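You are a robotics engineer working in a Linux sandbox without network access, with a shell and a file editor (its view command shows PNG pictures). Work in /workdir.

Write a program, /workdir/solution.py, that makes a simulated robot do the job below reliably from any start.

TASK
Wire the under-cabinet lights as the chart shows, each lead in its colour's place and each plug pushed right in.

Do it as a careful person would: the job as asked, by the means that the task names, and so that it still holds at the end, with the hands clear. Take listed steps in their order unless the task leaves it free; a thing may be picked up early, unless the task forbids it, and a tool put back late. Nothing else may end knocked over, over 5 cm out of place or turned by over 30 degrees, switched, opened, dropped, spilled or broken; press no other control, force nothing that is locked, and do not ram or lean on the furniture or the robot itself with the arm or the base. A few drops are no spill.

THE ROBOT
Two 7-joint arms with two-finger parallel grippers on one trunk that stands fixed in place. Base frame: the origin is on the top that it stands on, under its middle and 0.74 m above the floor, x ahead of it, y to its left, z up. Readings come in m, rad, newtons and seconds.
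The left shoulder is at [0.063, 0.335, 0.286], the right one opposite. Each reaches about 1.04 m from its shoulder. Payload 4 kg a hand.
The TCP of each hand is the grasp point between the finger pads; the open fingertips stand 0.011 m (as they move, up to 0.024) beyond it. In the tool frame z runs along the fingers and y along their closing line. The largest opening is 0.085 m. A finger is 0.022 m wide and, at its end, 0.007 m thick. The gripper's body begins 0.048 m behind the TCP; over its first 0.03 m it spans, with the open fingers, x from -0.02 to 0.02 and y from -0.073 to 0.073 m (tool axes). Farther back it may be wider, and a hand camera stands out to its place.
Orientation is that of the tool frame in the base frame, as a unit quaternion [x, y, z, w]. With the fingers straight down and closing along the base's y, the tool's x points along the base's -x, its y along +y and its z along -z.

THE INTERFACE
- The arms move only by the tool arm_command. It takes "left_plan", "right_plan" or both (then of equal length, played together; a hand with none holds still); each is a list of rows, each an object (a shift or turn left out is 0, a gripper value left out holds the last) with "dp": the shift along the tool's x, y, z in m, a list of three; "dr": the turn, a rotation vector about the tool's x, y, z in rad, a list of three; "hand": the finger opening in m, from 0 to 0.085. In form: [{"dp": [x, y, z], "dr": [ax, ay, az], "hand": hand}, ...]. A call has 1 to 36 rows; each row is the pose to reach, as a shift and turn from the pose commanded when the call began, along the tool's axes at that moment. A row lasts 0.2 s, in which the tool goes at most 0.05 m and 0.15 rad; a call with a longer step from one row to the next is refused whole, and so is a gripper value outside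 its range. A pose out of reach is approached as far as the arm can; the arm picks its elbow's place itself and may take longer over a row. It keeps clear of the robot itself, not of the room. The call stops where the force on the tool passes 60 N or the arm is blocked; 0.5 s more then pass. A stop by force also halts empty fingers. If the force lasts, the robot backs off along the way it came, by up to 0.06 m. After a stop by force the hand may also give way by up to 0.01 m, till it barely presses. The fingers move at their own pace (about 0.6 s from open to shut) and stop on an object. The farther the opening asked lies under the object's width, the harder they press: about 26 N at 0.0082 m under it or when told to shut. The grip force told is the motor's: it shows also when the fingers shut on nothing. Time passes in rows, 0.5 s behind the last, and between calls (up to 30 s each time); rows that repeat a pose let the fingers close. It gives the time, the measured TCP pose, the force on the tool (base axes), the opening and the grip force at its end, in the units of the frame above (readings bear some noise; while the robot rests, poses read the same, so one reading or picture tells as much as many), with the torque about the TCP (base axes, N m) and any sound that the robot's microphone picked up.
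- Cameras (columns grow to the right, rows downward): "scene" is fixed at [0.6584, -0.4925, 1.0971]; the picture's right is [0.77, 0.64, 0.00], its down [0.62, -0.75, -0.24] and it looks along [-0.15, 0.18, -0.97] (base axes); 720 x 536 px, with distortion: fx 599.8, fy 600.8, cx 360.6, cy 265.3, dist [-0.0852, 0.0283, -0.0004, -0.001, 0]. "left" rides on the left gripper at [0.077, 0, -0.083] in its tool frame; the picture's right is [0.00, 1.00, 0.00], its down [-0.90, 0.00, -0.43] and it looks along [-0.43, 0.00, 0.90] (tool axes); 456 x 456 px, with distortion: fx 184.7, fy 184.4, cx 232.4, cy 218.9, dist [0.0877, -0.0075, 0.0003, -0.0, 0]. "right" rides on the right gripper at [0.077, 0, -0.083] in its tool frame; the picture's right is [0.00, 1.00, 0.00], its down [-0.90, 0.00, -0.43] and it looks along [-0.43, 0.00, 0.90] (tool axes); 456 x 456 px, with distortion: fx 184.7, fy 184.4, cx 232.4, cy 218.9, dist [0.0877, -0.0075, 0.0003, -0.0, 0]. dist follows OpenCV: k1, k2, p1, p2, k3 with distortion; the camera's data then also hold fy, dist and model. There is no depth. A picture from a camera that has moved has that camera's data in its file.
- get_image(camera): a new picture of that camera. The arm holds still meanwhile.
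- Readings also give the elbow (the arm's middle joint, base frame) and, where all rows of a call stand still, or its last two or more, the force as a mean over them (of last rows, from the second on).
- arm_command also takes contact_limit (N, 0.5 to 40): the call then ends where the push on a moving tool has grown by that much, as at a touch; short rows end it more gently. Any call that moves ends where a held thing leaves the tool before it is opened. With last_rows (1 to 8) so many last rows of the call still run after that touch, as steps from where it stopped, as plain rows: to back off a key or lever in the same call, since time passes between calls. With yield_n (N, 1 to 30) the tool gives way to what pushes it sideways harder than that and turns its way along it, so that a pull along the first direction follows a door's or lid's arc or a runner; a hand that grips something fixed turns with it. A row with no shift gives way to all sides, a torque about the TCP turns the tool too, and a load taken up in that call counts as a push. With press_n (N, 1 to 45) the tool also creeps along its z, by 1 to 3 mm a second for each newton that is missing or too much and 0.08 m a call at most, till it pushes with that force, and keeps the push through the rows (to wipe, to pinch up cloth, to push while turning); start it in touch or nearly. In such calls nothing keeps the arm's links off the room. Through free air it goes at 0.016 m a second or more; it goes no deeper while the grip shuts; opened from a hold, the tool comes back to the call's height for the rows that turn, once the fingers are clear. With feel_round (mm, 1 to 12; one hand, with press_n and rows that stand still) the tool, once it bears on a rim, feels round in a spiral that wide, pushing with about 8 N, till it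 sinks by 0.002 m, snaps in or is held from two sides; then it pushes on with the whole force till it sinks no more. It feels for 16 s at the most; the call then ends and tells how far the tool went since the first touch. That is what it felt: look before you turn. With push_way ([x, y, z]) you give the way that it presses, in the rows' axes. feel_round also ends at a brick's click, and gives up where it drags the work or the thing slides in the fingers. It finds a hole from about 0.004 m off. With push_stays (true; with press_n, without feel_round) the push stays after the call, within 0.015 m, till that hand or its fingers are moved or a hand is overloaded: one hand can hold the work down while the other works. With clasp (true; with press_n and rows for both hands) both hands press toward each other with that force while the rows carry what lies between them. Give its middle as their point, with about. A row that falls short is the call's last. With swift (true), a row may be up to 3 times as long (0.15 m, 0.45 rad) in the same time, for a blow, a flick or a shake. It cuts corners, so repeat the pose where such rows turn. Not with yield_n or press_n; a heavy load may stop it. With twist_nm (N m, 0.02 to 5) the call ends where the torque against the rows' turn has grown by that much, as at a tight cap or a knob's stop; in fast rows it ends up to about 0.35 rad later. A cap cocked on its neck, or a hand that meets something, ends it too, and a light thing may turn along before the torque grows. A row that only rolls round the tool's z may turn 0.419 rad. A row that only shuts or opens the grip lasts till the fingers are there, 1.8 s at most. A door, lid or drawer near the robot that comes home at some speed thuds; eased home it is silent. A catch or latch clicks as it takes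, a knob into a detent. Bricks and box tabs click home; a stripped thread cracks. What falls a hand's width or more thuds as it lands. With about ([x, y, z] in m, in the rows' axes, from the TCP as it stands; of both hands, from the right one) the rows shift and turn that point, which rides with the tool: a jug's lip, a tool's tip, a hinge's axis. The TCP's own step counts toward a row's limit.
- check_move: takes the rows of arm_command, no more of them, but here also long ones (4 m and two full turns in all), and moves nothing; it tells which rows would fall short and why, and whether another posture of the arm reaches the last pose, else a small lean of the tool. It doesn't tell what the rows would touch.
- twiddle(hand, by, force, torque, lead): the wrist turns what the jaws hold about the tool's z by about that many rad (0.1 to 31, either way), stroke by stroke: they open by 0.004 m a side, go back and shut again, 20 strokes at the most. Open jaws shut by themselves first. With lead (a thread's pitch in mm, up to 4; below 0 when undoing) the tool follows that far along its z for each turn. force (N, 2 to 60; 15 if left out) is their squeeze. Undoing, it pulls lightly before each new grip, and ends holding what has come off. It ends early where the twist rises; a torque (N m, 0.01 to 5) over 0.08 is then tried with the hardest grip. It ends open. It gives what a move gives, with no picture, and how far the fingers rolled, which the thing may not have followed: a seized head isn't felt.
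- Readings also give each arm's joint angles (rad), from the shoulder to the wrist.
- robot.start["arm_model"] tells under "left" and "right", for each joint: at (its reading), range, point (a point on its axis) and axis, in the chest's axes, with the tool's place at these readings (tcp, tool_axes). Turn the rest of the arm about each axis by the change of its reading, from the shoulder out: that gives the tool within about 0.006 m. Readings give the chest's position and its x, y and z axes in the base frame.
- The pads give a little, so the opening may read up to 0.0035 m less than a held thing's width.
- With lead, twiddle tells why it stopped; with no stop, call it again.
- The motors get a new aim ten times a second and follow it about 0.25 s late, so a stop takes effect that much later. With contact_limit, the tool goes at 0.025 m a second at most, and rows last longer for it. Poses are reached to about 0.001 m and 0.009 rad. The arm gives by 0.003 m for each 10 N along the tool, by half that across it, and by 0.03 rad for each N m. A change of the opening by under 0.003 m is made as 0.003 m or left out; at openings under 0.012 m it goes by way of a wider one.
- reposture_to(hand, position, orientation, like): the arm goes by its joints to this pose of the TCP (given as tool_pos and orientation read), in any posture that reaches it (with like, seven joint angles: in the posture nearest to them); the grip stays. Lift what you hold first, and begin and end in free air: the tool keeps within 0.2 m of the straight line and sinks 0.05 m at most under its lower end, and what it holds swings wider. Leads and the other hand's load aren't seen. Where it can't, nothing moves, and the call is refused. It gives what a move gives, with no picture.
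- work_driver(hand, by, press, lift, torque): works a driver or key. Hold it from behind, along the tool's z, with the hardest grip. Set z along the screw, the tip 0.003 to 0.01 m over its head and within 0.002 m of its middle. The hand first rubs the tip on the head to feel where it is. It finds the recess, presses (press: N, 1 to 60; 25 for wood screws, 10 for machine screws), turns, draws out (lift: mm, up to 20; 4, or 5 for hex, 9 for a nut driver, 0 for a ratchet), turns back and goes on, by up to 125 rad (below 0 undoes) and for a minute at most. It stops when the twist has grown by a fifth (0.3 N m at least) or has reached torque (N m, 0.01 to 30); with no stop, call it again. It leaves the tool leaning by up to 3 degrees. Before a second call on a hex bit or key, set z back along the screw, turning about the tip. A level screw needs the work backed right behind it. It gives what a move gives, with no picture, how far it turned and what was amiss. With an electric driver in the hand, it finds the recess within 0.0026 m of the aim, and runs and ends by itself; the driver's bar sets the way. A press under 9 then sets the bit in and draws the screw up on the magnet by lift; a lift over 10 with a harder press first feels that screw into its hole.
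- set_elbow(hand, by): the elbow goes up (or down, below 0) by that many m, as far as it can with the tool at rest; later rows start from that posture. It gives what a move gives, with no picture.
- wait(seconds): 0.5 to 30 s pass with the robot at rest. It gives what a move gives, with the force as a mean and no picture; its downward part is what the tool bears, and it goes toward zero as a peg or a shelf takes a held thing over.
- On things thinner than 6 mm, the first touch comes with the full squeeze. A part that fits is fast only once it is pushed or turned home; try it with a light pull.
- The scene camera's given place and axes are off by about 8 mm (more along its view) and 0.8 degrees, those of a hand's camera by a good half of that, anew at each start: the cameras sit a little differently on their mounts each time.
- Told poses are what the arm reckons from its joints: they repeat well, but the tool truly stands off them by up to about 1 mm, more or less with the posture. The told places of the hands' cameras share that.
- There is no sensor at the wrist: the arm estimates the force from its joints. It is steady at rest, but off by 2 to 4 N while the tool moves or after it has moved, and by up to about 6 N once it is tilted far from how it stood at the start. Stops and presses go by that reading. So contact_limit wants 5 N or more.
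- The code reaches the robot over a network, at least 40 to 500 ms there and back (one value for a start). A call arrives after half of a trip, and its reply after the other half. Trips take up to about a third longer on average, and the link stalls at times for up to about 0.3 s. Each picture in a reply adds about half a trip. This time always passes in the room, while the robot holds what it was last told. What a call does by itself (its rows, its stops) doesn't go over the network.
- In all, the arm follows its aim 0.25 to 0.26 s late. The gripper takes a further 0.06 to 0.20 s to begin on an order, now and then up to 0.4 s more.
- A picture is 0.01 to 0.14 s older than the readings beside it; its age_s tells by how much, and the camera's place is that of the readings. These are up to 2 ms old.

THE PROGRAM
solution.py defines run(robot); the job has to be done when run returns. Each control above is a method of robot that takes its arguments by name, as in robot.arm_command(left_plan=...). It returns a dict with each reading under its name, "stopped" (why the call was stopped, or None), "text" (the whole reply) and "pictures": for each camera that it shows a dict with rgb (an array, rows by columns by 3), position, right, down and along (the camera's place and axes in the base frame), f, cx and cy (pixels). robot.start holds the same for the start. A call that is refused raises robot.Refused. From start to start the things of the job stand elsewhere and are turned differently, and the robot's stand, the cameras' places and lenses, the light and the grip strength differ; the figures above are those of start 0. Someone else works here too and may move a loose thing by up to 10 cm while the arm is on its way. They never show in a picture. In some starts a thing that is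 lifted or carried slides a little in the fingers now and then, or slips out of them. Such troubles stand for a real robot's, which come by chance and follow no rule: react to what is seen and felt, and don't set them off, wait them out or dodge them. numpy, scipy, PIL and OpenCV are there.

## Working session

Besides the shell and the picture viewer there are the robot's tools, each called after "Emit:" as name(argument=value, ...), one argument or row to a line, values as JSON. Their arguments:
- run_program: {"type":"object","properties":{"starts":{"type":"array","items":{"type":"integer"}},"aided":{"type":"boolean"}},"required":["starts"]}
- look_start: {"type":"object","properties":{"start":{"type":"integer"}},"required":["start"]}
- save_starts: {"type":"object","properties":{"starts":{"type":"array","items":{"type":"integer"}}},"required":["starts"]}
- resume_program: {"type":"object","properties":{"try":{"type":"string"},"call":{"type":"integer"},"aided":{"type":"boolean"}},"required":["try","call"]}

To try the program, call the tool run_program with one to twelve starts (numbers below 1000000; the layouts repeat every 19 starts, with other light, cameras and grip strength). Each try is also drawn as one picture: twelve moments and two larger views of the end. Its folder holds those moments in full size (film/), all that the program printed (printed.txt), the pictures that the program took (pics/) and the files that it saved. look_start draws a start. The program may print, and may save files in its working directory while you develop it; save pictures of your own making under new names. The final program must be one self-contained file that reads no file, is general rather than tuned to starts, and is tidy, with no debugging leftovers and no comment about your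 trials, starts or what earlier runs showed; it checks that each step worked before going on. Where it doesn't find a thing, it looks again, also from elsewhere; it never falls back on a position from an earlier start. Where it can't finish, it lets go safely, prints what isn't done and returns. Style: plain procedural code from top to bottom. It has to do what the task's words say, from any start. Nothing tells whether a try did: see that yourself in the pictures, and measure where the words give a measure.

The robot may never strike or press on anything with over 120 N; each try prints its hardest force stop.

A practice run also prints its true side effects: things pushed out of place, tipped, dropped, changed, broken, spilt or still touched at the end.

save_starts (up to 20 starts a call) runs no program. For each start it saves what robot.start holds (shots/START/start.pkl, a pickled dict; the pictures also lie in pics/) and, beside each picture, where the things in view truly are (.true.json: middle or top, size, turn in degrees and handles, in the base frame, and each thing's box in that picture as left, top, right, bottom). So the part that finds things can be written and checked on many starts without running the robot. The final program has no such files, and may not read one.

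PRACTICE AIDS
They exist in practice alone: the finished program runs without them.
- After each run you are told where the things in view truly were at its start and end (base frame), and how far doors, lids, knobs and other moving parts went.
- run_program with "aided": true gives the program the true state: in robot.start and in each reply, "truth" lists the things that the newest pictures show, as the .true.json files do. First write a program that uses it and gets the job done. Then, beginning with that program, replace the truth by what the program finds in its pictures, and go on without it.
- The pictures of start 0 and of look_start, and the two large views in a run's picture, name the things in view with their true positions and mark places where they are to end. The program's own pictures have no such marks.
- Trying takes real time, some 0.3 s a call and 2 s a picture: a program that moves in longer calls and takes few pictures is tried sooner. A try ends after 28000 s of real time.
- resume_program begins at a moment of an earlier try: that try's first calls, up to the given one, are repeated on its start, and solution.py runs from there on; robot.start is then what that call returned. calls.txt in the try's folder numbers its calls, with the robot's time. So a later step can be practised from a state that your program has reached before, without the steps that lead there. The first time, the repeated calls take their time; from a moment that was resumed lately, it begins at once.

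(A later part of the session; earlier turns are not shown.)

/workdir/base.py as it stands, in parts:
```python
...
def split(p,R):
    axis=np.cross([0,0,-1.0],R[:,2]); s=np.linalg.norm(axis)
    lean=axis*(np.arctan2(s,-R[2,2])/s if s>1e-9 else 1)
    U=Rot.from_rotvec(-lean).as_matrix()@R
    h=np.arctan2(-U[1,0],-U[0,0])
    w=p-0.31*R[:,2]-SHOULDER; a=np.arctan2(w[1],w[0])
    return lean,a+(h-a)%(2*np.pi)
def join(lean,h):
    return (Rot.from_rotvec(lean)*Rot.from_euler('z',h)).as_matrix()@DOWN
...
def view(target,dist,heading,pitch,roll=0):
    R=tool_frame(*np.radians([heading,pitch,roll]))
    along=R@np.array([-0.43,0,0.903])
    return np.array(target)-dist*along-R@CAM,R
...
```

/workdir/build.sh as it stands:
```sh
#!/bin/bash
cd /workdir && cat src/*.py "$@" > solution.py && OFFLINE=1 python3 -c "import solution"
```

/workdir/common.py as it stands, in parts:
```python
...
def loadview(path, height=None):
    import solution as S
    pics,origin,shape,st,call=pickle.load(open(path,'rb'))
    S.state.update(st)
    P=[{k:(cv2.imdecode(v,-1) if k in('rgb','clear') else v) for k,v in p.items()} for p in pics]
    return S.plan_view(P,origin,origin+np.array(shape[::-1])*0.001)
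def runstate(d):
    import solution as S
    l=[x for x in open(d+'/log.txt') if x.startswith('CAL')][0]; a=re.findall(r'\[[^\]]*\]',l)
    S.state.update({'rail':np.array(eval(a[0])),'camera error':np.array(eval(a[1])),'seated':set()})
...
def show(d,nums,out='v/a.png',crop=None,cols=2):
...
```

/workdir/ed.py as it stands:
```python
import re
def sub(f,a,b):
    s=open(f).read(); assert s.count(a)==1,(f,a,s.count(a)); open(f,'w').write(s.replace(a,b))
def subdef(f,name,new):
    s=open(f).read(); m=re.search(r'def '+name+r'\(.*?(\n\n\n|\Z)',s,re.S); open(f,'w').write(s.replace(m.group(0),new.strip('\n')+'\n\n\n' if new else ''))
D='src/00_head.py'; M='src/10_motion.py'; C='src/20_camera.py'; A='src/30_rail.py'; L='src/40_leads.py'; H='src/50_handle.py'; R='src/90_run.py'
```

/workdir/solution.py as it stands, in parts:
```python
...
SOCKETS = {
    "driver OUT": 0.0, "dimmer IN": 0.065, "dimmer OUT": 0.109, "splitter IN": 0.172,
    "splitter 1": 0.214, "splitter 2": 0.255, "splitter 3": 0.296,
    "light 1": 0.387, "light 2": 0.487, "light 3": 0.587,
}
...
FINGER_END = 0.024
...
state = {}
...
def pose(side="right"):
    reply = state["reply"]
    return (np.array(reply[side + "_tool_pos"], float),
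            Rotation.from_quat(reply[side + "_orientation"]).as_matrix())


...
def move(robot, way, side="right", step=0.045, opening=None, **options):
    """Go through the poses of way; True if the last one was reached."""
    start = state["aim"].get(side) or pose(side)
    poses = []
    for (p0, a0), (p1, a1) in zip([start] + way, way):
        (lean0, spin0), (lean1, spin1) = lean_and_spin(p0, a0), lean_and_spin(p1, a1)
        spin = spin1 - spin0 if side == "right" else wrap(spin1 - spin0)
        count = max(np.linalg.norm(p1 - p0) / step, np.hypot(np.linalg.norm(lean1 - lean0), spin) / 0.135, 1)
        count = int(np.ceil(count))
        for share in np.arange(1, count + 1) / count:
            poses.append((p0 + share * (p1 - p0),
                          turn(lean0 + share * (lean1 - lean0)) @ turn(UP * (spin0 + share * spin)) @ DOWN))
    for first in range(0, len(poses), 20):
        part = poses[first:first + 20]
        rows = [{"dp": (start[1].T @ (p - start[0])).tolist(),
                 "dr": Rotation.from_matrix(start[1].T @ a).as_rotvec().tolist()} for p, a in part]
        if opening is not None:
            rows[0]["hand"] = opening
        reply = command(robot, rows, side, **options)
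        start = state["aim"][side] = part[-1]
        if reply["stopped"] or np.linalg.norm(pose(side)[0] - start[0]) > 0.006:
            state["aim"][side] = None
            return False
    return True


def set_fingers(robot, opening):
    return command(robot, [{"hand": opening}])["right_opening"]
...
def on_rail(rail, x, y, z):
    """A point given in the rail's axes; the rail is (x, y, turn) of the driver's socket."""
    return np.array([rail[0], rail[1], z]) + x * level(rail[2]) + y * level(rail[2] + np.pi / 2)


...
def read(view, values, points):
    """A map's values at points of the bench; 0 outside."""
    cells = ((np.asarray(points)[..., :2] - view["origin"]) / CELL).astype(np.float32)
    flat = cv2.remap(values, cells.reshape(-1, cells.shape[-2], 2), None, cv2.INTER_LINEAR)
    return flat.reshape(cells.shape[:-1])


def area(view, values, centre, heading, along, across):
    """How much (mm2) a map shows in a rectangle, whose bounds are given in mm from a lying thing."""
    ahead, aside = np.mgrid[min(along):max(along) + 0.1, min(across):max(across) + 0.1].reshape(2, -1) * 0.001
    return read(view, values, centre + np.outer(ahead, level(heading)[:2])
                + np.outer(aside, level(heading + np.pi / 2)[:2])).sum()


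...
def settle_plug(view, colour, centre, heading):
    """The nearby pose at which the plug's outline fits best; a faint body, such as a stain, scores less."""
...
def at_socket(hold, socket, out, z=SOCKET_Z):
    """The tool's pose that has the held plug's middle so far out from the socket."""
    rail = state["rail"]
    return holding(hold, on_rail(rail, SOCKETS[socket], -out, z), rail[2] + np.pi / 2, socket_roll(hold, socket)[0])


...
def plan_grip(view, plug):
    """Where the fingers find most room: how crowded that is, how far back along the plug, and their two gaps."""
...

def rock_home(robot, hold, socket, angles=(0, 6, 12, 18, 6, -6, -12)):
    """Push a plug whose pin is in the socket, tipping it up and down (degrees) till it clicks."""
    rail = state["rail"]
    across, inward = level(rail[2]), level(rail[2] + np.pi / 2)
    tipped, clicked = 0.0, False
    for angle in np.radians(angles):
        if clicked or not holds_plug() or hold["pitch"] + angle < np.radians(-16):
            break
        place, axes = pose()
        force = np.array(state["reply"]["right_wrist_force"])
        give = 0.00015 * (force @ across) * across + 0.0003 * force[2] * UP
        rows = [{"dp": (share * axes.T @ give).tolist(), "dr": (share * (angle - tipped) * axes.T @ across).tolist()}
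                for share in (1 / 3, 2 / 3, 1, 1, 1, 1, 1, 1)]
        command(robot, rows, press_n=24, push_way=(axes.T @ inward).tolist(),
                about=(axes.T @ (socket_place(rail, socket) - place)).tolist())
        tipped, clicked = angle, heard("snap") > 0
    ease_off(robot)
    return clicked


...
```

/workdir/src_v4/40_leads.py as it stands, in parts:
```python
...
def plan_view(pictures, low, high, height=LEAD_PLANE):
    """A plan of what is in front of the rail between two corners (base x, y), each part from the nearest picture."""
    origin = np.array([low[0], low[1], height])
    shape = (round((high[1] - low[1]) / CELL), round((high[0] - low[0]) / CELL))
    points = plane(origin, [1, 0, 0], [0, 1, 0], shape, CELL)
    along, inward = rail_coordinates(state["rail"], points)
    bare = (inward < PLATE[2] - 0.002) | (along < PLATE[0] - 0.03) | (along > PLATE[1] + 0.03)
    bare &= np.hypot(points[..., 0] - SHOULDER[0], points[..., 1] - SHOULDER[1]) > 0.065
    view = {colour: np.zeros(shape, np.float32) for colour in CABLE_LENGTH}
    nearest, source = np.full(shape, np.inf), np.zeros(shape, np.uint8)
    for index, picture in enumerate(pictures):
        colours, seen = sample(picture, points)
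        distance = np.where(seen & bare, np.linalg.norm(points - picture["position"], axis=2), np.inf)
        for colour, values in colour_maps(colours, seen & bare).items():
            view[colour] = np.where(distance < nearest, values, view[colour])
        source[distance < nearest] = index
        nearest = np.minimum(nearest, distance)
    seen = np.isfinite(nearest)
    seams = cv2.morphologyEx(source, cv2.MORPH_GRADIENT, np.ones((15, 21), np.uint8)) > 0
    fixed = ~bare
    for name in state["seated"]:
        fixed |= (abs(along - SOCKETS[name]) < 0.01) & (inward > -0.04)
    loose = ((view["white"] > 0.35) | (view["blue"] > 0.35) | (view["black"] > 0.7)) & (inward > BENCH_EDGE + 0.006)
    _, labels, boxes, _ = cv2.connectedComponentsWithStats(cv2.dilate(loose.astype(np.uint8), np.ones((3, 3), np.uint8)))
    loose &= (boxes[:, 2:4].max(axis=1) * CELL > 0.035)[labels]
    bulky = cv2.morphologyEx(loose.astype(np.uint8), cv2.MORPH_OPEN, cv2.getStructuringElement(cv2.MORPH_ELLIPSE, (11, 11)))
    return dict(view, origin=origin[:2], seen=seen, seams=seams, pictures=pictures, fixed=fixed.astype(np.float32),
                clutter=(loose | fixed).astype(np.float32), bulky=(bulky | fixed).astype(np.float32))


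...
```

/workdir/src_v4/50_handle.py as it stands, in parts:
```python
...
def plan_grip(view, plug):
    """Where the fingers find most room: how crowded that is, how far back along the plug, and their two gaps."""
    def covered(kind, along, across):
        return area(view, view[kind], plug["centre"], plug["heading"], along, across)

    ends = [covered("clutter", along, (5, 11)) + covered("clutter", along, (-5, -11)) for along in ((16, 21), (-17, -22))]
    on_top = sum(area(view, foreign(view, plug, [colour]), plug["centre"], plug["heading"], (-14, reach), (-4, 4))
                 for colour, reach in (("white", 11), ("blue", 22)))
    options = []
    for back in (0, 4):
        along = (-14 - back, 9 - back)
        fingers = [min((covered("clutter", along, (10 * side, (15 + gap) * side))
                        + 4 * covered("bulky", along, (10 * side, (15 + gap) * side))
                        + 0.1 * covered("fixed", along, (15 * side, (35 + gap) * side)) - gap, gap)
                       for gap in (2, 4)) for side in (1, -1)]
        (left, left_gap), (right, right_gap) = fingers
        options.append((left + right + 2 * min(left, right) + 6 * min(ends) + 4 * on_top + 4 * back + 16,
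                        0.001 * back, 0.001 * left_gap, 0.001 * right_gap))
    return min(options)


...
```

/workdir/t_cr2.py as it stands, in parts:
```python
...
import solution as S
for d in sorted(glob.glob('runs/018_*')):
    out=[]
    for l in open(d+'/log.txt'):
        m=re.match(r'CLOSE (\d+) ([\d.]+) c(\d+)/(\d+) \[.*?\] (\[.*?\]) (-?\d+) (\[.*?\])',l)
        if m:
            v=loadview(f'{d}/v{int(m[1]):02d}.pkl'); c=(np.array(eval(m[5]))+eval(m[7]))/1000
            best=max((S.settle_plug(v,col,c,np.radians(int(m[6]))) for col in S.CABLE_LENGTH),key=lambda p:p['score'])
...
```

View /workdir/v/a.png

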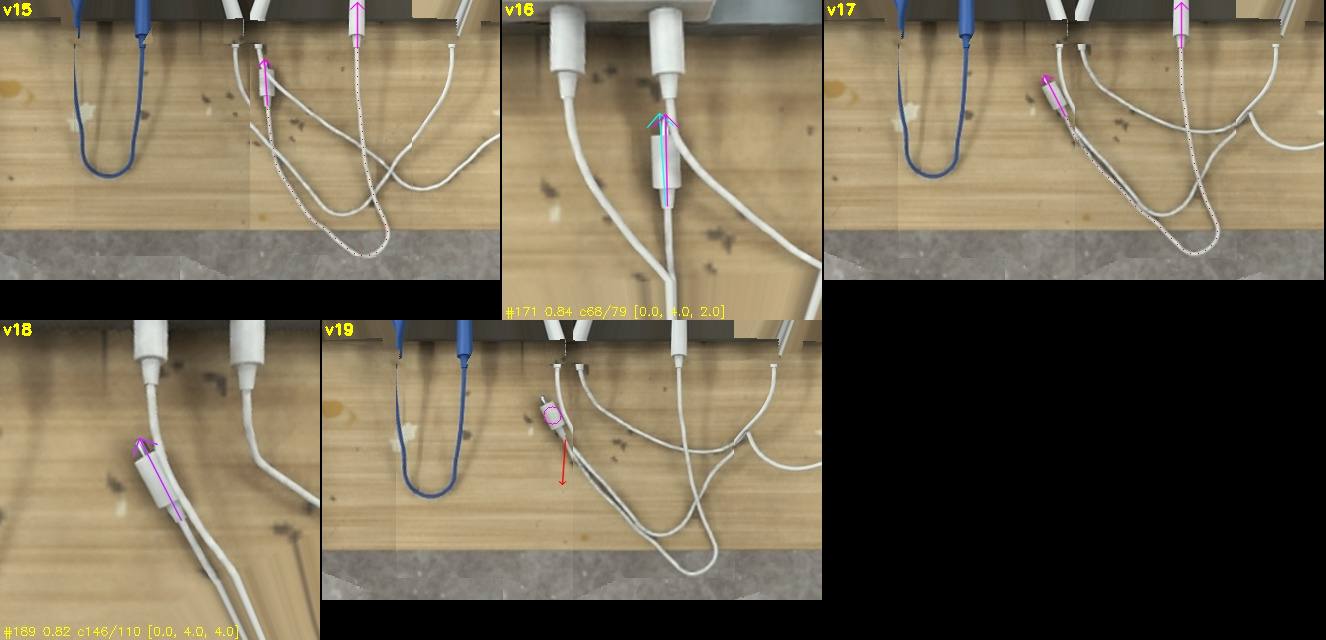

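```bash
cd /workdir && cat t_f.py; python3 t_f.py 25
```

```text
from common import *
import sys
ims=[]
for d in sorted(glob.glob(f'runs/{int(sys.argv[1]):03d}_*')):
    L=open(d+'/log.txt').read().split('\n')
    for i,l in enumerate(L):
        bad=(l.startswith('PICK') and l.endswith('None')) or (l.startswith('PUSH') and 'False' in l)
        if bad or (l.startswith('CLOSE') and 'gone' in l):
            j=max(k for k in range(i+1) if L[k].startswith('CLOSE')); n=int(L[j].split()[1])
            print(d[-7:],n,l[:24],'|',' ; '.join(re.sub(r' q3.*?(stopped|$)',r' \1',x.split(' ',4)[4])[:75] for x in L[j+1:i] if ('pick_up' in x or 'stopped' in x) and x.startswith('  #'))[:330])
            im=cv2.imread(glob.glob(f'{d}/v{n:02d}_close.jpg')[0]); cv2.putText(im,f'{d[-2:]}:{n} {l[:4]}',(3,16),0,0.55,(0,255,255),2); ims.append(cv2.resize(im,(266,266)))
while len(ims)%6: ims.append(ims[0]*0)
cv2.imwrite('v/a.png',np.vstack([np.hstack(ims[k:k+6]) for k in range(0,len(ims),6)]))
start60 6 PICK light 3 None | 
start64 18 PICK light 1 None | 
start64 31 PICK splitter 1 None | come_down [389.3, -296.1, 35.7] F [1.2, 1.0, 2.6] o 0.0176 0.1 stopped in r
start65 8 PUSH splitter 3 False [5 | pick_up [665.3, -252.4, 27.5] F [-2.2, -1.3, 1.7] o 0.0139 28.5  ; pick_up [665.5, -252.4, 79.9] F [-0.7, -0.8, -1.2] o 0.0139 28.6 
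start65 15 PICK light 2 None | come_down [582.8, -250.9, 32.5] F [-0.5, -1.9, 1.0] o 0.0191 0.1 stopped in
start69 18 PICK splitter 1 None | come_down [411.4, -299.5, 33.6] F [-3.3, -1.7, -1.1] o 0.0217 0.4 stopped i
start71 14 PICK light 1 None | come_down [589.8, -311.2, 36.0] F [-2.6, 0.0, 4.5] o 0.0196 0.1 stopped in 
start71 21 CLOSE 21 gone [592.0, -2 | 
start72 6 PICK light 3 None | 
start72 29 CLOSE 29 gone [448.9, -2 | 
start75 16 PICK splitter 1 None | pick_up [577.6, -251.1, 32.5] F [0.2, 1.7, 1.5] o 0.0022 35.6 stopped in ro
```

View /workdir/v/a.png

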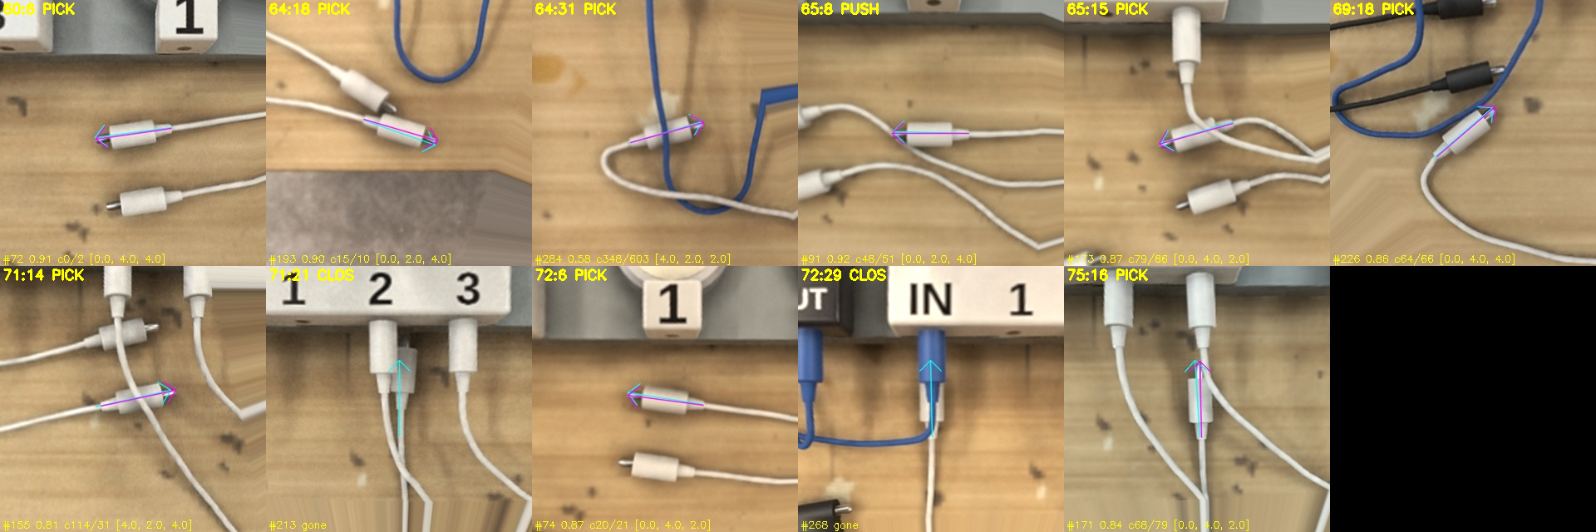

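```bash
cd /workdir && for s in 60 72; do grep -B3 -A32 "^CLOSE 6 " runs/025_start$s/log.txt | grep -v survey | cut -c1-260; echo; done; grep -A6 "^CLOSE 18 " runs/025_start64/log.txt | cut -c1-260; head -60 runs/025_start64/log.txt | grep -v "survey\|measure" | cut -c1-200
```

```text
LEADS 5 white 3 [] 5(0.93,0.92) 6(0.92,0.90) 7(0.90,0.90) 9.3s
  #71 t=159 look_closely [614.3, -288.8, 95.8] F [-2.2, -0.2, 1.1] o 0.0244 0.1 q3 0.258
CLOSE 6 0.91 c0/2 [0.0, 4.0, 4.0] [687.9, -279.4] -172 [0.2, -0.8]
  #73 t=162 come_down [693.4, -278.8, 80.1] F [0.1, -1.2, 1.2] o 0.0215 0.0 q3 0.25
  #74 t=165 come_down [693.9, -278.5, 29.4] F [-1.9, 1.2, 1.8] o 0.0215 0.1 q3 0.234
  #75 t=166 let_go [693.9, -278.6, 29.7] F [-2.1, 1.1, 1.8] o 0.0215 0.0 q3 0.236
  #76 t=167 let_go [696.0, -278.0, 114.7] F [-0.7, 1.4, 0.2] o 0.0215 0.1 q3 0.271
PICK light 3 None
LEADS 7 white 3 [] 4(0.94,0.93) 5(0.92,0.91) 8(0.91,0.90) 9.4s
PULL 8 ([709.2, -276.5, 24.0], [29.6, -4.7, -0.0])
  #85 t=191 come_down [712.4, -275.4, 75.9] F [-0.7, 0.0, 1.5] o 0.0157 0.0 q3 0.227
  #86 t=194 come_down [712.7, -275.7, 25.5] F [-1.0, 1.1, 1.3] o 0.0157 0.0 q3 0.215
  #87 t=194 pull_cable [716.0, -274.8, 31.0] F [-0.9, 0.4, 1.2] o 0.0157 0.0 q3 0.216
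  #88 t=196 pull_cable [716.4, -274.6, 31.9] F [0.6, 0.9, 3.3] o 0.0 26.0 q3 0.216
  #89 t=197 let_go [716.1, -274.7, 30.4] F [-0.5, 0.7, 0.6] o 0.0148 0.1 q3 0.216
  #90 t=198 let_go [718.8, -274.1, 115.2] F [1.8, 1.4, -1.1] o 0.0148 0.0 q3 0.246
LEADS 9 white 3 [] 5(0.93,0.92) 6(0.92,0.90) 9(0.90,0.90) 9.7s
  #99 t=221 look_closely [608.6, -285.0, 91.0] F [-2.3, 0.2, 2.4] o 0.0241 0.0 q3 0.188
CLOSE 10 0.91 c2/3 [0.0, 4.0, 2.0] [684.9, -277.6] -174 [0.0, -0.8]
  #101 t=224 come_down [687.4, -279.1, 74.3] F [0.5, -0.4, 1.2] o 0.02 0.1 q3 0.182
  #102 t=227 come_down [686.7, -277.9, 24.5] F [-0.5, 1.3, 1.5] o 0.02 0.0 q3 0.171
  #103 t=228 come_down [687.7, -278.0, 24.0] F [-0.5, 1.8, 1.7] o 0.02 0.1 q3 0.171
  #104 t=229 pick_up [687.3, -279.1, 24.1] F [-1.3, 1.6, 3.0] o 0.0139 35.7 q3 0.171
  #105 t=232 pick_up [686.9, -278.6, 74.4] F [0.6, 1.4, -0.6] o 0.0136 35.9 q3 0.176
PICK light 3 ([0.0, 0.0, 0.0], [-2.3, -0.0, 17.1])
  #106 t=241 carry [905.2, -283.4, 71.3] F [-1.5, 1.5, 2.9] o 0.0139 35.8 q3 0.529
  #107 t=243 carry [904.9, -278.0, 44.6] F [-1.5, 0.5, 3.3] o 0.0139 35.3 q3 0.517

LEADS 5 white 3 [] 8(0.90,0.89) 8(0.90,0.89) 6.8s
  #73 t=173 look_closely [586.7, -205.0, 95.3] F [-0.4, 0.8, -0.2] o 0.0236 0.1 q3 0.204
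CLOSE 6 0.87 c20/21 [0.0, 4.0, 2.0] [660.3, -218.9] 171 [0.2, -0.9]
  #75 t=176 come_down [666.3, -220.1, 79.7] F [0.8, 1.4, 0.8] o 0.0196 0.0 q3 0.19
  #76 t=178 come_down [666.4, -219.2, 30.0] F [0.2, 0.7, -0.1] o 0.0196 0.0 q3 0.18
  #77 t=179 let_go [666.4, -219.1, 30.0] F [0.3, 0.7, -0.3] o 0.0196 0.0 q3 0.18
  #78 t=180 let_go [665.7, -219.9, 109.6] F [0.6, -0.1, -0.6] o 0.0196 0.0 q3 0.19
PICK light 3 None
LEADS 7 white 3 [] 7(0.91,0.89) 9(0.90,0.87) 7.5s
PULL 8 ([697.8, -225.7, 24.0], [27.1, -12.9, -0.0])
  #87 t=201 come_down [698.4, -226.0, 70.6] F [-0.5, 0.6, 0.5] o 0.0145 0.0 q3 0.188
  #88 t=204 come_down [697.4, -225.7, 23.7] F [-2.0, 0.2, 6.2] o 0.0145 0.1 q3 0.18
  #89 t=205 come_down [697.4, -225.7, 23.7] F [-0.6, 0.3, 4.1] o 0.0145 0.0 q3 0.18
  #90 t=205 pull_cable [697.3, -225.7, 23.7] F [0.0, 0.7, 2.4] o 0.0145 0.1 q3 0.18
  #91 t=206 pull_cable [697.2, -225.7, 23.7] F [0.1, 0.7, 1.7] o 0.0027 25.3 q3 0.18
  #92 t=209 pull_cable [725.0, -238.3, 28.3] F [-0.8, 0.5, 0.1] o 0.0027 25.2 q3 0.18
  #93 t=210 let_go [724.9, -238.3, 28.1] F [-0.9, 0.5, 0.2] o 0.0148 0.1 q3 0.18
  #94 t=212 let_go [725.1, -237.9, 110.1] F [-0.1, 0.6, 0.0] o 0.0148 0.0 q3 0.185
LEADS 9 white 3 [] 7(0.91,0.89) 10(0.90,0.84) 7.5s
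  #103 t=233 look_closely [611.5, -218.2, 92.0] F [-0.4, 0.8, -0.4] o 0.0236 0.0 q3 0.147
CLOSE 10 0.93 c0/0 [0.0, 4.0, 4.0] [687.2, -230.5] 171 [-0.8, -0.5]
  #105 t=235 come_down [689.1, -232.0, 75.9] F [1.2, 1.1, 0.1] o 0.0236 0.1 q3 0.145
  #106 t=238 come_down [688.8, -231.9, 25.2] F [0.9, 1.1, 0.8] o 0.0236 0.1 q3 0.138
  #107 t=239 pick_up [688.7, -231.9, 25.1] F [0.4, 1.1, 0.5] o 0.0139 24.5 q3 0.136
  #108 t=241 pick_up [688.7, -232.2, 76.2] F [0.5, 0.8, -1.7] o 0.0139 24.5 q3 0.169
PICK light 3 ([0.0, 0.0, 0.0], [-2.4, -0.0, 18.1])
  #109 t=250 carry [856.7, -228.8, 46.4] F [1.3, 0.3, 2.3] o 0.0139 24.8 q3 0.464

CLOSE 18 0.90 c15/10 [0.0, 2.0, 4.0] [394.4, -376.2] -19 [0.7, 1.5]
  #194 t=506 come_down [392.7, -374.4, 75.7] F [0.9, 0.9, 0.4] o 0.02 0.1 q3 0.527
  #195 t=509 come_down [396.1, -375.4, 30.0] F [2.7, -0.3, 11.5] o 0.0204 0.3 q3 0.382
  #196 t=510 let_go [396.1, -375.4, 30.0] F [2.7, -0.3, 11.4] o 0.0204 0.6 q3 0.38
  #197 t=512 let_go [395.5, -375.7, 109.8] F [0.4, 1.8, -1.8] o 0.02 0.1 q3 0.579
PICK light 1 None
  #198 t=516 survey [287.2, -358.8, 175.2] F [2.0, 0.1, -0.5] o 0.0239 0.0 q3 0.258
  #1 t=1 park_left_hand [422.7, -499.3, 259.9] F [-0.1, 0.1, 0.0] o 0.0853 0.0 q3 0.686
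  #2 t=5 park_left_hand [422.7, -499.3, 260.0] F [-0.4, 0.4, -0.5] o 0.0853 0.1 q3 0.686
  #3 t=9 ready_right_hand [450.0, -500.1, 319.5] F [-0.1, 0.4, -1.7] o 0.0853 0.0 q3 0.061
CAL [0.27912, -0.18637, 0.00104] [0.00597, -0.00238, 0.00833, -0.00904, -0.00425, 0.01159] True
  #22 t=43 raise_elbow [450.3, -355.8, 178.6] F [0.8, 0.4, -0.6] o 0.0244 0.1 q3 -0.408 right hand out of reach, approached as far as the arm can: row 1
LEADS 1 blue 1 [] 2(0.94,0.94) 3.8s
  #28 t=59 look_closely [451.3, -221.9, 93.8] F [-0.1, 1.1, 0.6] o 0.0244 0.1 q3 0.056
CLOSE 2 0.94 c9/8 [0.0, 2.0, 4.0] [529.9, -224.8] -1 [-0.8, -0.1]
  #30 t=63 come_down [525.7, -223.8, 78.0] F [-0.1, 1.3, 0.4] o 0.0204 0.0 q3 0.063
  #31 t=66 come_down [525.1, -223.9, 27.7] F [0.4, 0.5, 1.1] o 0.0204 0.0 q3 0.056
  #32 t=66 come_down [525.0, -223.8, 29.0] F [0.1, 0.2, 0.7] o 0.0204 0.0 q3 0.056
  #33 t=68 pick_up [525.0, -223.8, 28.8] F [0.0, -0.1, 0.7] o 0.014 45.2 q3 0.056
  #34 t=71 pick_up [523.4, -221.8, 82.0] F [0.4, 0.7, -2.1] o 0.014 45.0 q3 0.063
PICK dimmer OUT ([180.0, 0.0, 0.0], [4.2, 0.0, 21.8])
  #35 t=72 put_down [521.9, -233.8, 84.0] F [0.8, 1.6, -0.1] o 0.014 44.9 q3 0.059
  #36 t=77 put_down [572.1, -233.3, 32.6] F [-0.7, 0.0, -0.3] o 0.014 45.3 q3 0.054
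  #37 t=78 let_go [572.2, -233.3, 32.8] F [-0.9, -0.1, 0.2] o 0.0244 0.1 q3 0.054
  #38 t=80 let_go [570.6, -231.6, 112.6] F [0.7, 1.4, -0.8] o 0.0244 0.0 q3 0.054
PUTDOWN
LEADS 3 blue 1 [] 4(0.93,0.92) 3.1s
  #47 t=101 look_closely [497.1, -218.5, 94.8] F [0.4, -0.2, 0.2] o 0.0244 0.2 q3 0.168
CLOSE 4 0.94 c0/0 [0.0, 4.0, 4.0] [575.1, -232.3] -9 [0.3, -0.3]
  #49 t=105 come_down [570.8, -230.7, 78.2] F [1.0, 0.7, 0.3] o 0.0216 0.1 q3 0.161
  #50 t=108 come_down [571.0, -230.4, 27.8] F [-0.7, 0.9, 0.9] o 0.0216 0.2 q3 0.145
  #51 t=109 come_down [571.1, -230.5, 30.2] F [1.0, 0.8, 0.5] o 0.0216 0.0 q3 0.145
  #52 t=110 pick_up [570.6, -230.4, 29.9] F [-0.3, 0.9, 0.5] o 0.014 45.0 q3 0.145
  #53 t=113 pick_up [568.9, -229.1, 83.7] F [-0.5, 1.9, -1.0] o 0.014 45.0 q3 0.159
PICK dimmer OUT ([180.0, 0.0, 0.0], [5.1, 0.0, 22.9])
  #54 t=115 put_down [567.1, -233.9, 86.6] F [0.3, 0.9, -1.1] o 0.014 44.9 q3 0.157
  #55 t=119 put_down [617.0, -232.9, 34.2] F [-0.1, -0.1, 0.9] o 0.014 44.5 q3 0.168
  #56 t=120 let_go [616.9, -232.9, 34.3] F [-0.1, -0.1, 1.2] o 0.0244 0.1 q3 0.168
  #57 t=122 let_go [614.5, -230.8, 112.9] F [-0.4, 0.7, -0.9] o 0.0244 0.0 q3 0.178
PUTDOWN
LEADS 5 blue 1 [] 4(0.94,0.93) 4.0s
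  #66 t=145 look_closely [544.6, -217.3, 93.7] F [0.0, 0.6, 0.0] o 0.0244 0.1 q3 0.049
CLOSE 6 0.94 c0/0 [0.0, 4.0, 4.0] [621.7, -234.3] -12 [0.8, -0.2]
  #68 t=150 come_down [618.4, -231.6, 77.3] F [0.7, 0.5, 0.8] o 0.0216 0.1 q3 0.051
  #69 t=153 come_down [618.5, -231.5, 27.4] F [0.5, 1.2, -0.2] o 0.0216 0.0 q3 0.047
  #70 t=154 come_down [618.3, -231.8, 29.0] F [0.4, 0.3, 0.1] o 0.0216 0.0 q3 0.047
  #71 t=155 pick_up [618.2, -231.8, 28.7] F [0.4, 0.2, 0.0] o 0.014 44.8 q3 0.047
  #72 t=158 pick_up [616.6, -230.3, 81.9] F [0.0, 1.0, -0.9] o 0.014 44.9 q3 0.052
```

```bash
cd /workdir && cat > t_aim.py <<'E'
from common import *
import solution as S, sys
rows=[]
for d in sorted(glob.glob(f'runs/{int(sys.argv[1]):03d}_*')):
    runstate(d); hold=None; first=None; rock=0; went=''
    for l in open(d+'/log.txt'):
        if l.startswith('PICK') and 'None' not in l:
            a=eval(l[l.index('('):]); hold=dict(flip=np.radians(a[0][0]),pitch=np.radians(a[0][1]),offset=np.array(a[1])/1000); first=None; rock=0
        elif ' push_in ' in l:
            if first is None: first=np.array(eval(re.search(r'\[.*?\]',l)[0]))
            else: went=(re.search(r'touch: (\[.*?\])',l) or [0,''])[1]
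        elif ' rock_home ' in l: rock+=1
        elif l.startswith('PUSH') and hold:
            sock=re.match(r'PUSH (.*) (True|False)',l); p=S.at_socket(hold,sock[1],S.PLUG_HALF+0.005)[0]*1000
            rows.append((d[-2:],sock[1],(first-p).round(1),rock,sock[2],went,round(hold['offset'][2]*1000,1))); hold=None
E=np.array([r[2] for r in rows]); print(len(rows),'mean',E.mean(0).round(2),'sd',E.std(0).round(2))
for r in rows:
    if r[3] or np.hypot(r[2][0],r[2][2])>2: print(*r)
E
python3 t_aim.py 25
```

```text
124 mean [-0.13  0.11  0.03] sd [0.63 0.66 0.72]
58 dimmer OUT [-2.2 -0.8 -0. ] 0 True [-0.0001, 0.0118, -0.0007] 19.1
58 splitter 1 [-0.3 -0.2  0.6] 2 True [-0.0007, 0.0061, 0.0023] 18.4
60 splitter IN [ 0.4 -0.3  0.2] 1 True [0.0004, 0.004, 0.0015] 18.7
63 splitter 3 [ 0.9 -0.4  1.2] 2 True [-0.0004, 0.0065, 0.0024] 19.6
64 dimmer OUT [-1.5  1.2  1.6] 0 True [-0.0002, 0.0091, 0.0009] 21.7
64 light 2 [ 0.1 -0.   0.4] 1 True [0.0006, 0.0039, 0.0009] 18.6
64 dimmer IN [ 0.2  0.2 -0.1] 1 True [0.0001, 0.0038, 0.0009] 18.3
65 splitter 3 [-0.2 -0.4  1.4] 7 False [0.005, 0.0, -0.0025] 20.5
65 splitter 3 [-0.4 -1.9 -0.6] 1 True [0.0011, 0.0056, 0.0002] 20.2
69 light 3 [ 0.5 -0.4  0.8] 2 True [0.0002, 0.0085, 0.0027] 18.7
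69 splitter 3 [-2.   2.2  1.3] 0 True [0.0, 0.0111, -0.0004] 19.6
69 light 2 [ 1.8 -1.7  2. ] 0 True [-0.0003, 0.0089, 0.0008] 18.3
69 splitter 3 [ 0.  -0.3 -1.3] 1 True [0.0011, 0.004, -0.0007] 20.4
70 splitter 1 [-0.5  1.   0.1] 2 True [-0.0001, 0.0066, 0.0019] 18.5
70 driver OUT [-0.9  1.6  1.2] 1 True [-0.0026, 0.0036, -0.0015] 20.6
71 light 3 [0.3 0.1 0.2] 1 True [-0.0007, 0.004, -0.0024] 18.4
71 splitter 3 [-3.7  0.4 -0.1] 0 True [0.0022, 0.0099, -0.0016] 20.7
71 splitter 2 [ 0.7 -0.  -0.1] 2 True [0.0006, 0.0046, 0.0018] 17.7
72 dimmer OUT [-0.2  0.5  0.9] 1 True [0.0007, 0.0044, 0.0003] 19.9
72 splitter IN [-0.1 -0.4 -0.9] 2 True [0.0012, 0.0044, 0.0026] 17.4
72 light 3 [-0.   0.9 -1.1] 2 True [0.0001, 0.006, 0.0022] 18.1
72 splitter 3 [-0.5  2.4  2.4] 0 True [0.0001, 0.0113, 0.0003] 19.8
72 driver OUT [-0.1 -0.3 -0.1] 6 True [0.0003, 0.0122, -0.0036] 18.4
```

```bash
cd /workdir && python3 - <<'E'
from ed import *
sub(M,'''        start = state["aim"][side] = part[-1]
        if reply["stopped"] or np.linalg.norm(pose(side)[0] - start[0]) > 0.006:
            state["aim"][side] = None
            return False
    return True''','''        start = state["aim"][side] = part[-1]
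        miss = np.linalg.norm(pose(side)[0] - start[0])
        if reply["stopped"] or miss > 0.006:
            state["aim"][side] = None
            return False
    if miss > 0.0018 and start[0][2] > FINGER_END + 0.016:
        state["aim"][side] = None
    return True''')
sub(M,'''    """Go through the poses of way; True if the last one was reached."""''','''    """Go through the poses of way; True if the last one was reached.

    Rows count from the arm's aim. That is kept track of, and taken from the readings where they disagree in free air."""''')
E
./build.sh dbg.py
cat > t_cr3.py <<'E'
from common import *
import solution as S, pickle
rows=[]
for d in sorted(glob.glob('runs/018_*')+glob.glob('runs/025_*')):
    L=open(d+'/log.txt').read().split('\n'); col=None
    for i,l in enumerate(L):
        if l.startswith('LEADS'): col=l.split()[2]
        m=re.match(r'CLOSE (\d+) ([\d.]+) c(\d+)/(\d+) \[.*?\] (\[.*?\]) (-?\d+) (\[.*?\])',l)
        if m:
            j=next((k for k in range(i+1,len(L)) if L[k].startswith(('PICK','PULL'))),None)
            if j is None: continue
            nxt=L[j]; o='pull' if nxt.startswith('PULL') else ('fail' if nxt.endswith('None') else 'ok')
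            if o=='ok':
                k=next((k for k in range(j+1,len(L)) if L[k].startswith(('LEADS','SOCKETS'))),len(L)); seg='\n'.join(L[j:k])
                if 'PUTDOWN' in seg or ' False' in seg or 'pop' in seg.replace('pops','') or re.search('carry.*stopped',seg): o='poor'
            v=loadview(f'{d}/v{int(m[1]):02d}.pkl'); c=(np.array(eval(m[5]))+eval(m[7]))/1000
            p=S.settle_plug(v,col,c,np.radians(int(m[6])))
            n,back,l_,r_=S.plan_grip(v,p)
            dist=min([np.linalg.norm(S.on_rail(S.state['rail'],S.SOCKETS[s],-0.036,0)[:2]-p['centre']) for s in S.state['seated']]+[1])
            fing=sum(S.area(v,v['clutter'],p['centre'],p['heading'],(-14-back*1000,9-back*1000),(9*s,(15+g*1000)*s)) for s,g in ((1,l_),(-1,r_)))
            rows.append((d[5:8]+'/'+d[-2:]+':'+m[1],o,round(n),round(dist*1000),round(fing)))
pickle.dump(rows,open('v/cr.pkl','wb'))
for r in sorted(rows,key=lambda r:r[3]):
    if r[2]<=120 and (r[4]>8 or r[1] in('fail','poor')): print(*r)
E
python3 t_cr3.py
```

```text
025/65:15 fail 79 25 50
025/75:16 fail 68 27 65
018/45:42 ok 92 37 92
025/65:19 poor 96 38 0
025/74:19 ok 30 38 28
025/65:34 ok 52 41 11
018/54:23 poor 2 42 7
025/71:14 fail 119 43 66
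025/60:22 ok 10 46 12
025/69:30 ok 18 52 16
025/74:4 ok 64 56 79
025/63:26 ok 108 61 12
025/68:20 ok 75 63 72
025/71:4 ok 56 72 55
025/71:38 ok 116 72 91
025/71:32 ok 21 76 18
025/65:4 ok 28 78 35
025/69:12 poor 92 78 92
025/69:18 fail 64 79 81
018/52:4 ok 52 82 54
018/42:22 ok 36 83 34
025/75:4 ok 27 87 27
025/69:8 poor 0 89 0
025/60:12 poor 0 90 0
018/38:16 fail 60 99 57
018/47:19 fail 56 99 60
018/54:14 pull 58 111 70
018/40:23 poor 0 114 0
018/54:12 fail 39 115 50
018/42:10 ok 31 118 29
025/58:20 ok 44 121 48
018/54:10 fail 35 123 41
018/43:14 fail 73 125 43
018/42:14 ok 100 128 104
018/42:24 poor 0 131 0
025/68:8 ok 31 133 33
025/71:8 ok 69 140 67
018/39:19 pull 117 144 61
018/51:18 poor 3 144 0
025/70:18 poor 4 145 0
018/51:10 ok 62 148 77
025/70:10 ok 77 149 78
025/64:18 fail 15 153 19
018/40:8 ok 22 164 20
018/43:10 ok 64 168 27
025/60:6 fail 0 189 0
025/65:8 poor 48 204 50
025/65:13 ok 53 204 51
025/72:6 fail 20 212 0
018/40:6 ok 14 235 12
025/64:2 poor 9 1000 0
025/64:4 poor 0 1000 0
```

```bash
cd /workdir && python3 - <<'E'
from ed import *
sub(L,'''    fixed = ~bare
    for name in state["seated"]:
        fixed |= (abs(along - SOCKETS[name]) < 0.01) & (inward > -0.04)
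''','''    fixed, raised = ~bare, ~bare
    for name in state["seated"]:
        fixed |= (abs(along - SOCKETS[name]) < 0.01) & (inward > -0.04)
        raised |= np.hypot(along - SOCKETS[name], inward + 0.045) < 0.04
''')
sub(L,'''    return dict(view, origin=origin[:2], seen=seen, seams=seams, pictures=pictures, fixed=fixed.astype(np.float32),
                clutter=(loose | fixed).astype(np.float32), bulky=(bulky | fixed).astype(np.float32))''',
'''    masks = {"fixed": fixed, "clutter": fixed | loose, "bulky": fixed | bulky, "tall": fixed | bulky | (loose & raised)}
    view.update({name: mask.astype(np.float32) for name, mask in masks.items()})
    return dict(view, origin=origin[:2], seen=seen, seams=seams, pictures=pictures)''')
sub(H,'4 * covered("bulky"','4 * covered("tall"')
E
./build.sh dbg.py; python3 t_cr3.py | head -22; grep -E "^(LEADS|CLOSE|PULL|PICK|PUSH|SOCK|RESEAT|HAUL|STRAY)" runs/025_start71/log.txt | sed -n 22,52p | cut -c1-120; python3 -c "
from common import *
show('025_start71',[13,15,16,17,19,20,22,23,24,25,26,27,28,29],crop=(330,860))"
```

```text
025/65:19 poor 96 38 0
025/65:34 ok 54 41 11
018/54:23 poor 2 42 7
025/60:22 ok 20 46 12
025/69:30 ok 18 52 16
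025/74:4 ok 64 56 79
025/63:26 ok 108 61 12
025/68:20 ok 75 63 72
025/71:4 ok 56 72 55
025/71:38 ok 116 72 91
025/71:32 ok 21 76 18
025/65:4 ok 28 78 35
025/69:12 poor 92 78 92
025/69:18 fail 64 79 81
018/52:4 ok 52 82 54
018/42:22 ok 36 83 34
025/75:4 ok 27 87 27
025/69:8 poor 0 89 0
025/60:12 poor 0 90 0
018/38:16 fail 60 99 57
018/47:19 fail 56 99 60
018/54:14 pull 58 111 70
CLOSE 12 0.90 c0/0 [0.0, 4.0, 4.0] [731.4, -338.3] -177 [1.5, -0.3]
PICK splitter 2 ([0.0, 0.0, 0.0], [-2.7, -0.0, 17.7])
PUSH splitter 2 True [583.5, -235.2, 31.0]
LEADS 13 white 1 [] 18(0.81,0.78) 7.9s
CLOSE 14 0.81 c114/31 [4.0, 2.0, 4.0] [592.7, -312.3] 13 [3.2, 0.3]
PICK light 1 None
LEADS 15 white 1 [] 20(0.78,0.77) 7.4s
PULL 16 ([569.8, -316.6, 24.0], [-29.2, -7.0, -0.0])
LEADS 17 white 1 [] 17(0.92,0.79) 6.7s
CLOSE 18 0.91 c0/0 [0.0, 4.0, 4.0] [571.4, -314.6] 25 [-1.2, -0.8]
PICK light 1 ([180.0, 0.0, 0.0], [2.4, 0.0, 18.3])
PUSH light 1 True [715.5, -235.2, 31.0]
LEADS 19 white 1 ['light 1']  6.7s
LEADS 20 white 1 ['light 1'] 18(0.90,0.72) 7.3s
CLOSE 21 gone [592.0, -275.6] 89 None
LEADS 22 white 1 ['light 1'] 16(0.90,0.74) 7.6s
PULL 23 ([592.6, -298.3, 24.0], [-21.5, -39.5, -0.0])
LEADS 24 white 1 ['light 1']  6.8s
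PULL 25 ([602.5, -321.5, 24.0], [-12.7, -63.7, -0.0])
LEADS 26 white 1 ['light 1']  6.2s
PULL 27 ([613.7, -347.0, 24.0], [-28.0, -58.7, -0.0])
SOCKETS {'light 1': -1.5, 'light 2': -1.8, 'light 3': -1.8, 'splitter IN': -0.4, 'splitter 2': inf, 'splitter 3': -1.1, 
RESEAT splitter 2 inf False True False
LEADS 28 white 2 ['light 2', 'light 1'] 11(0.90,0.85) 16(0.90,0.83) 8.6s
CLOSE 29 0.83 c383/403 [0.0, 4.0, 2.0] [562.1, -314.9] 117 [-0.7, 0.2]
PULL 30 ([587.7, -386.0, 24.0], [-3.9, -29.7, -0.0])
LEADS 31 white 2 ['light 2', 'light 1'] 8(0.90,0.88) 15(0.90,0.89) 8.0s
CLOSE 32 0.88 c21/34 [0.0, 4.0, 2.0] [542.9, -335.0] 132 [-0.8, 0.8]
PICK splitter 1 ([180.0, 0.0, 0.0], [2.6, 0.0, 17.6])
PUSH splitter 1 True [542.5, -235.1, 31.0]
LEADS 33 black 1 [] 5(0.93,0.87) 3.7s
```

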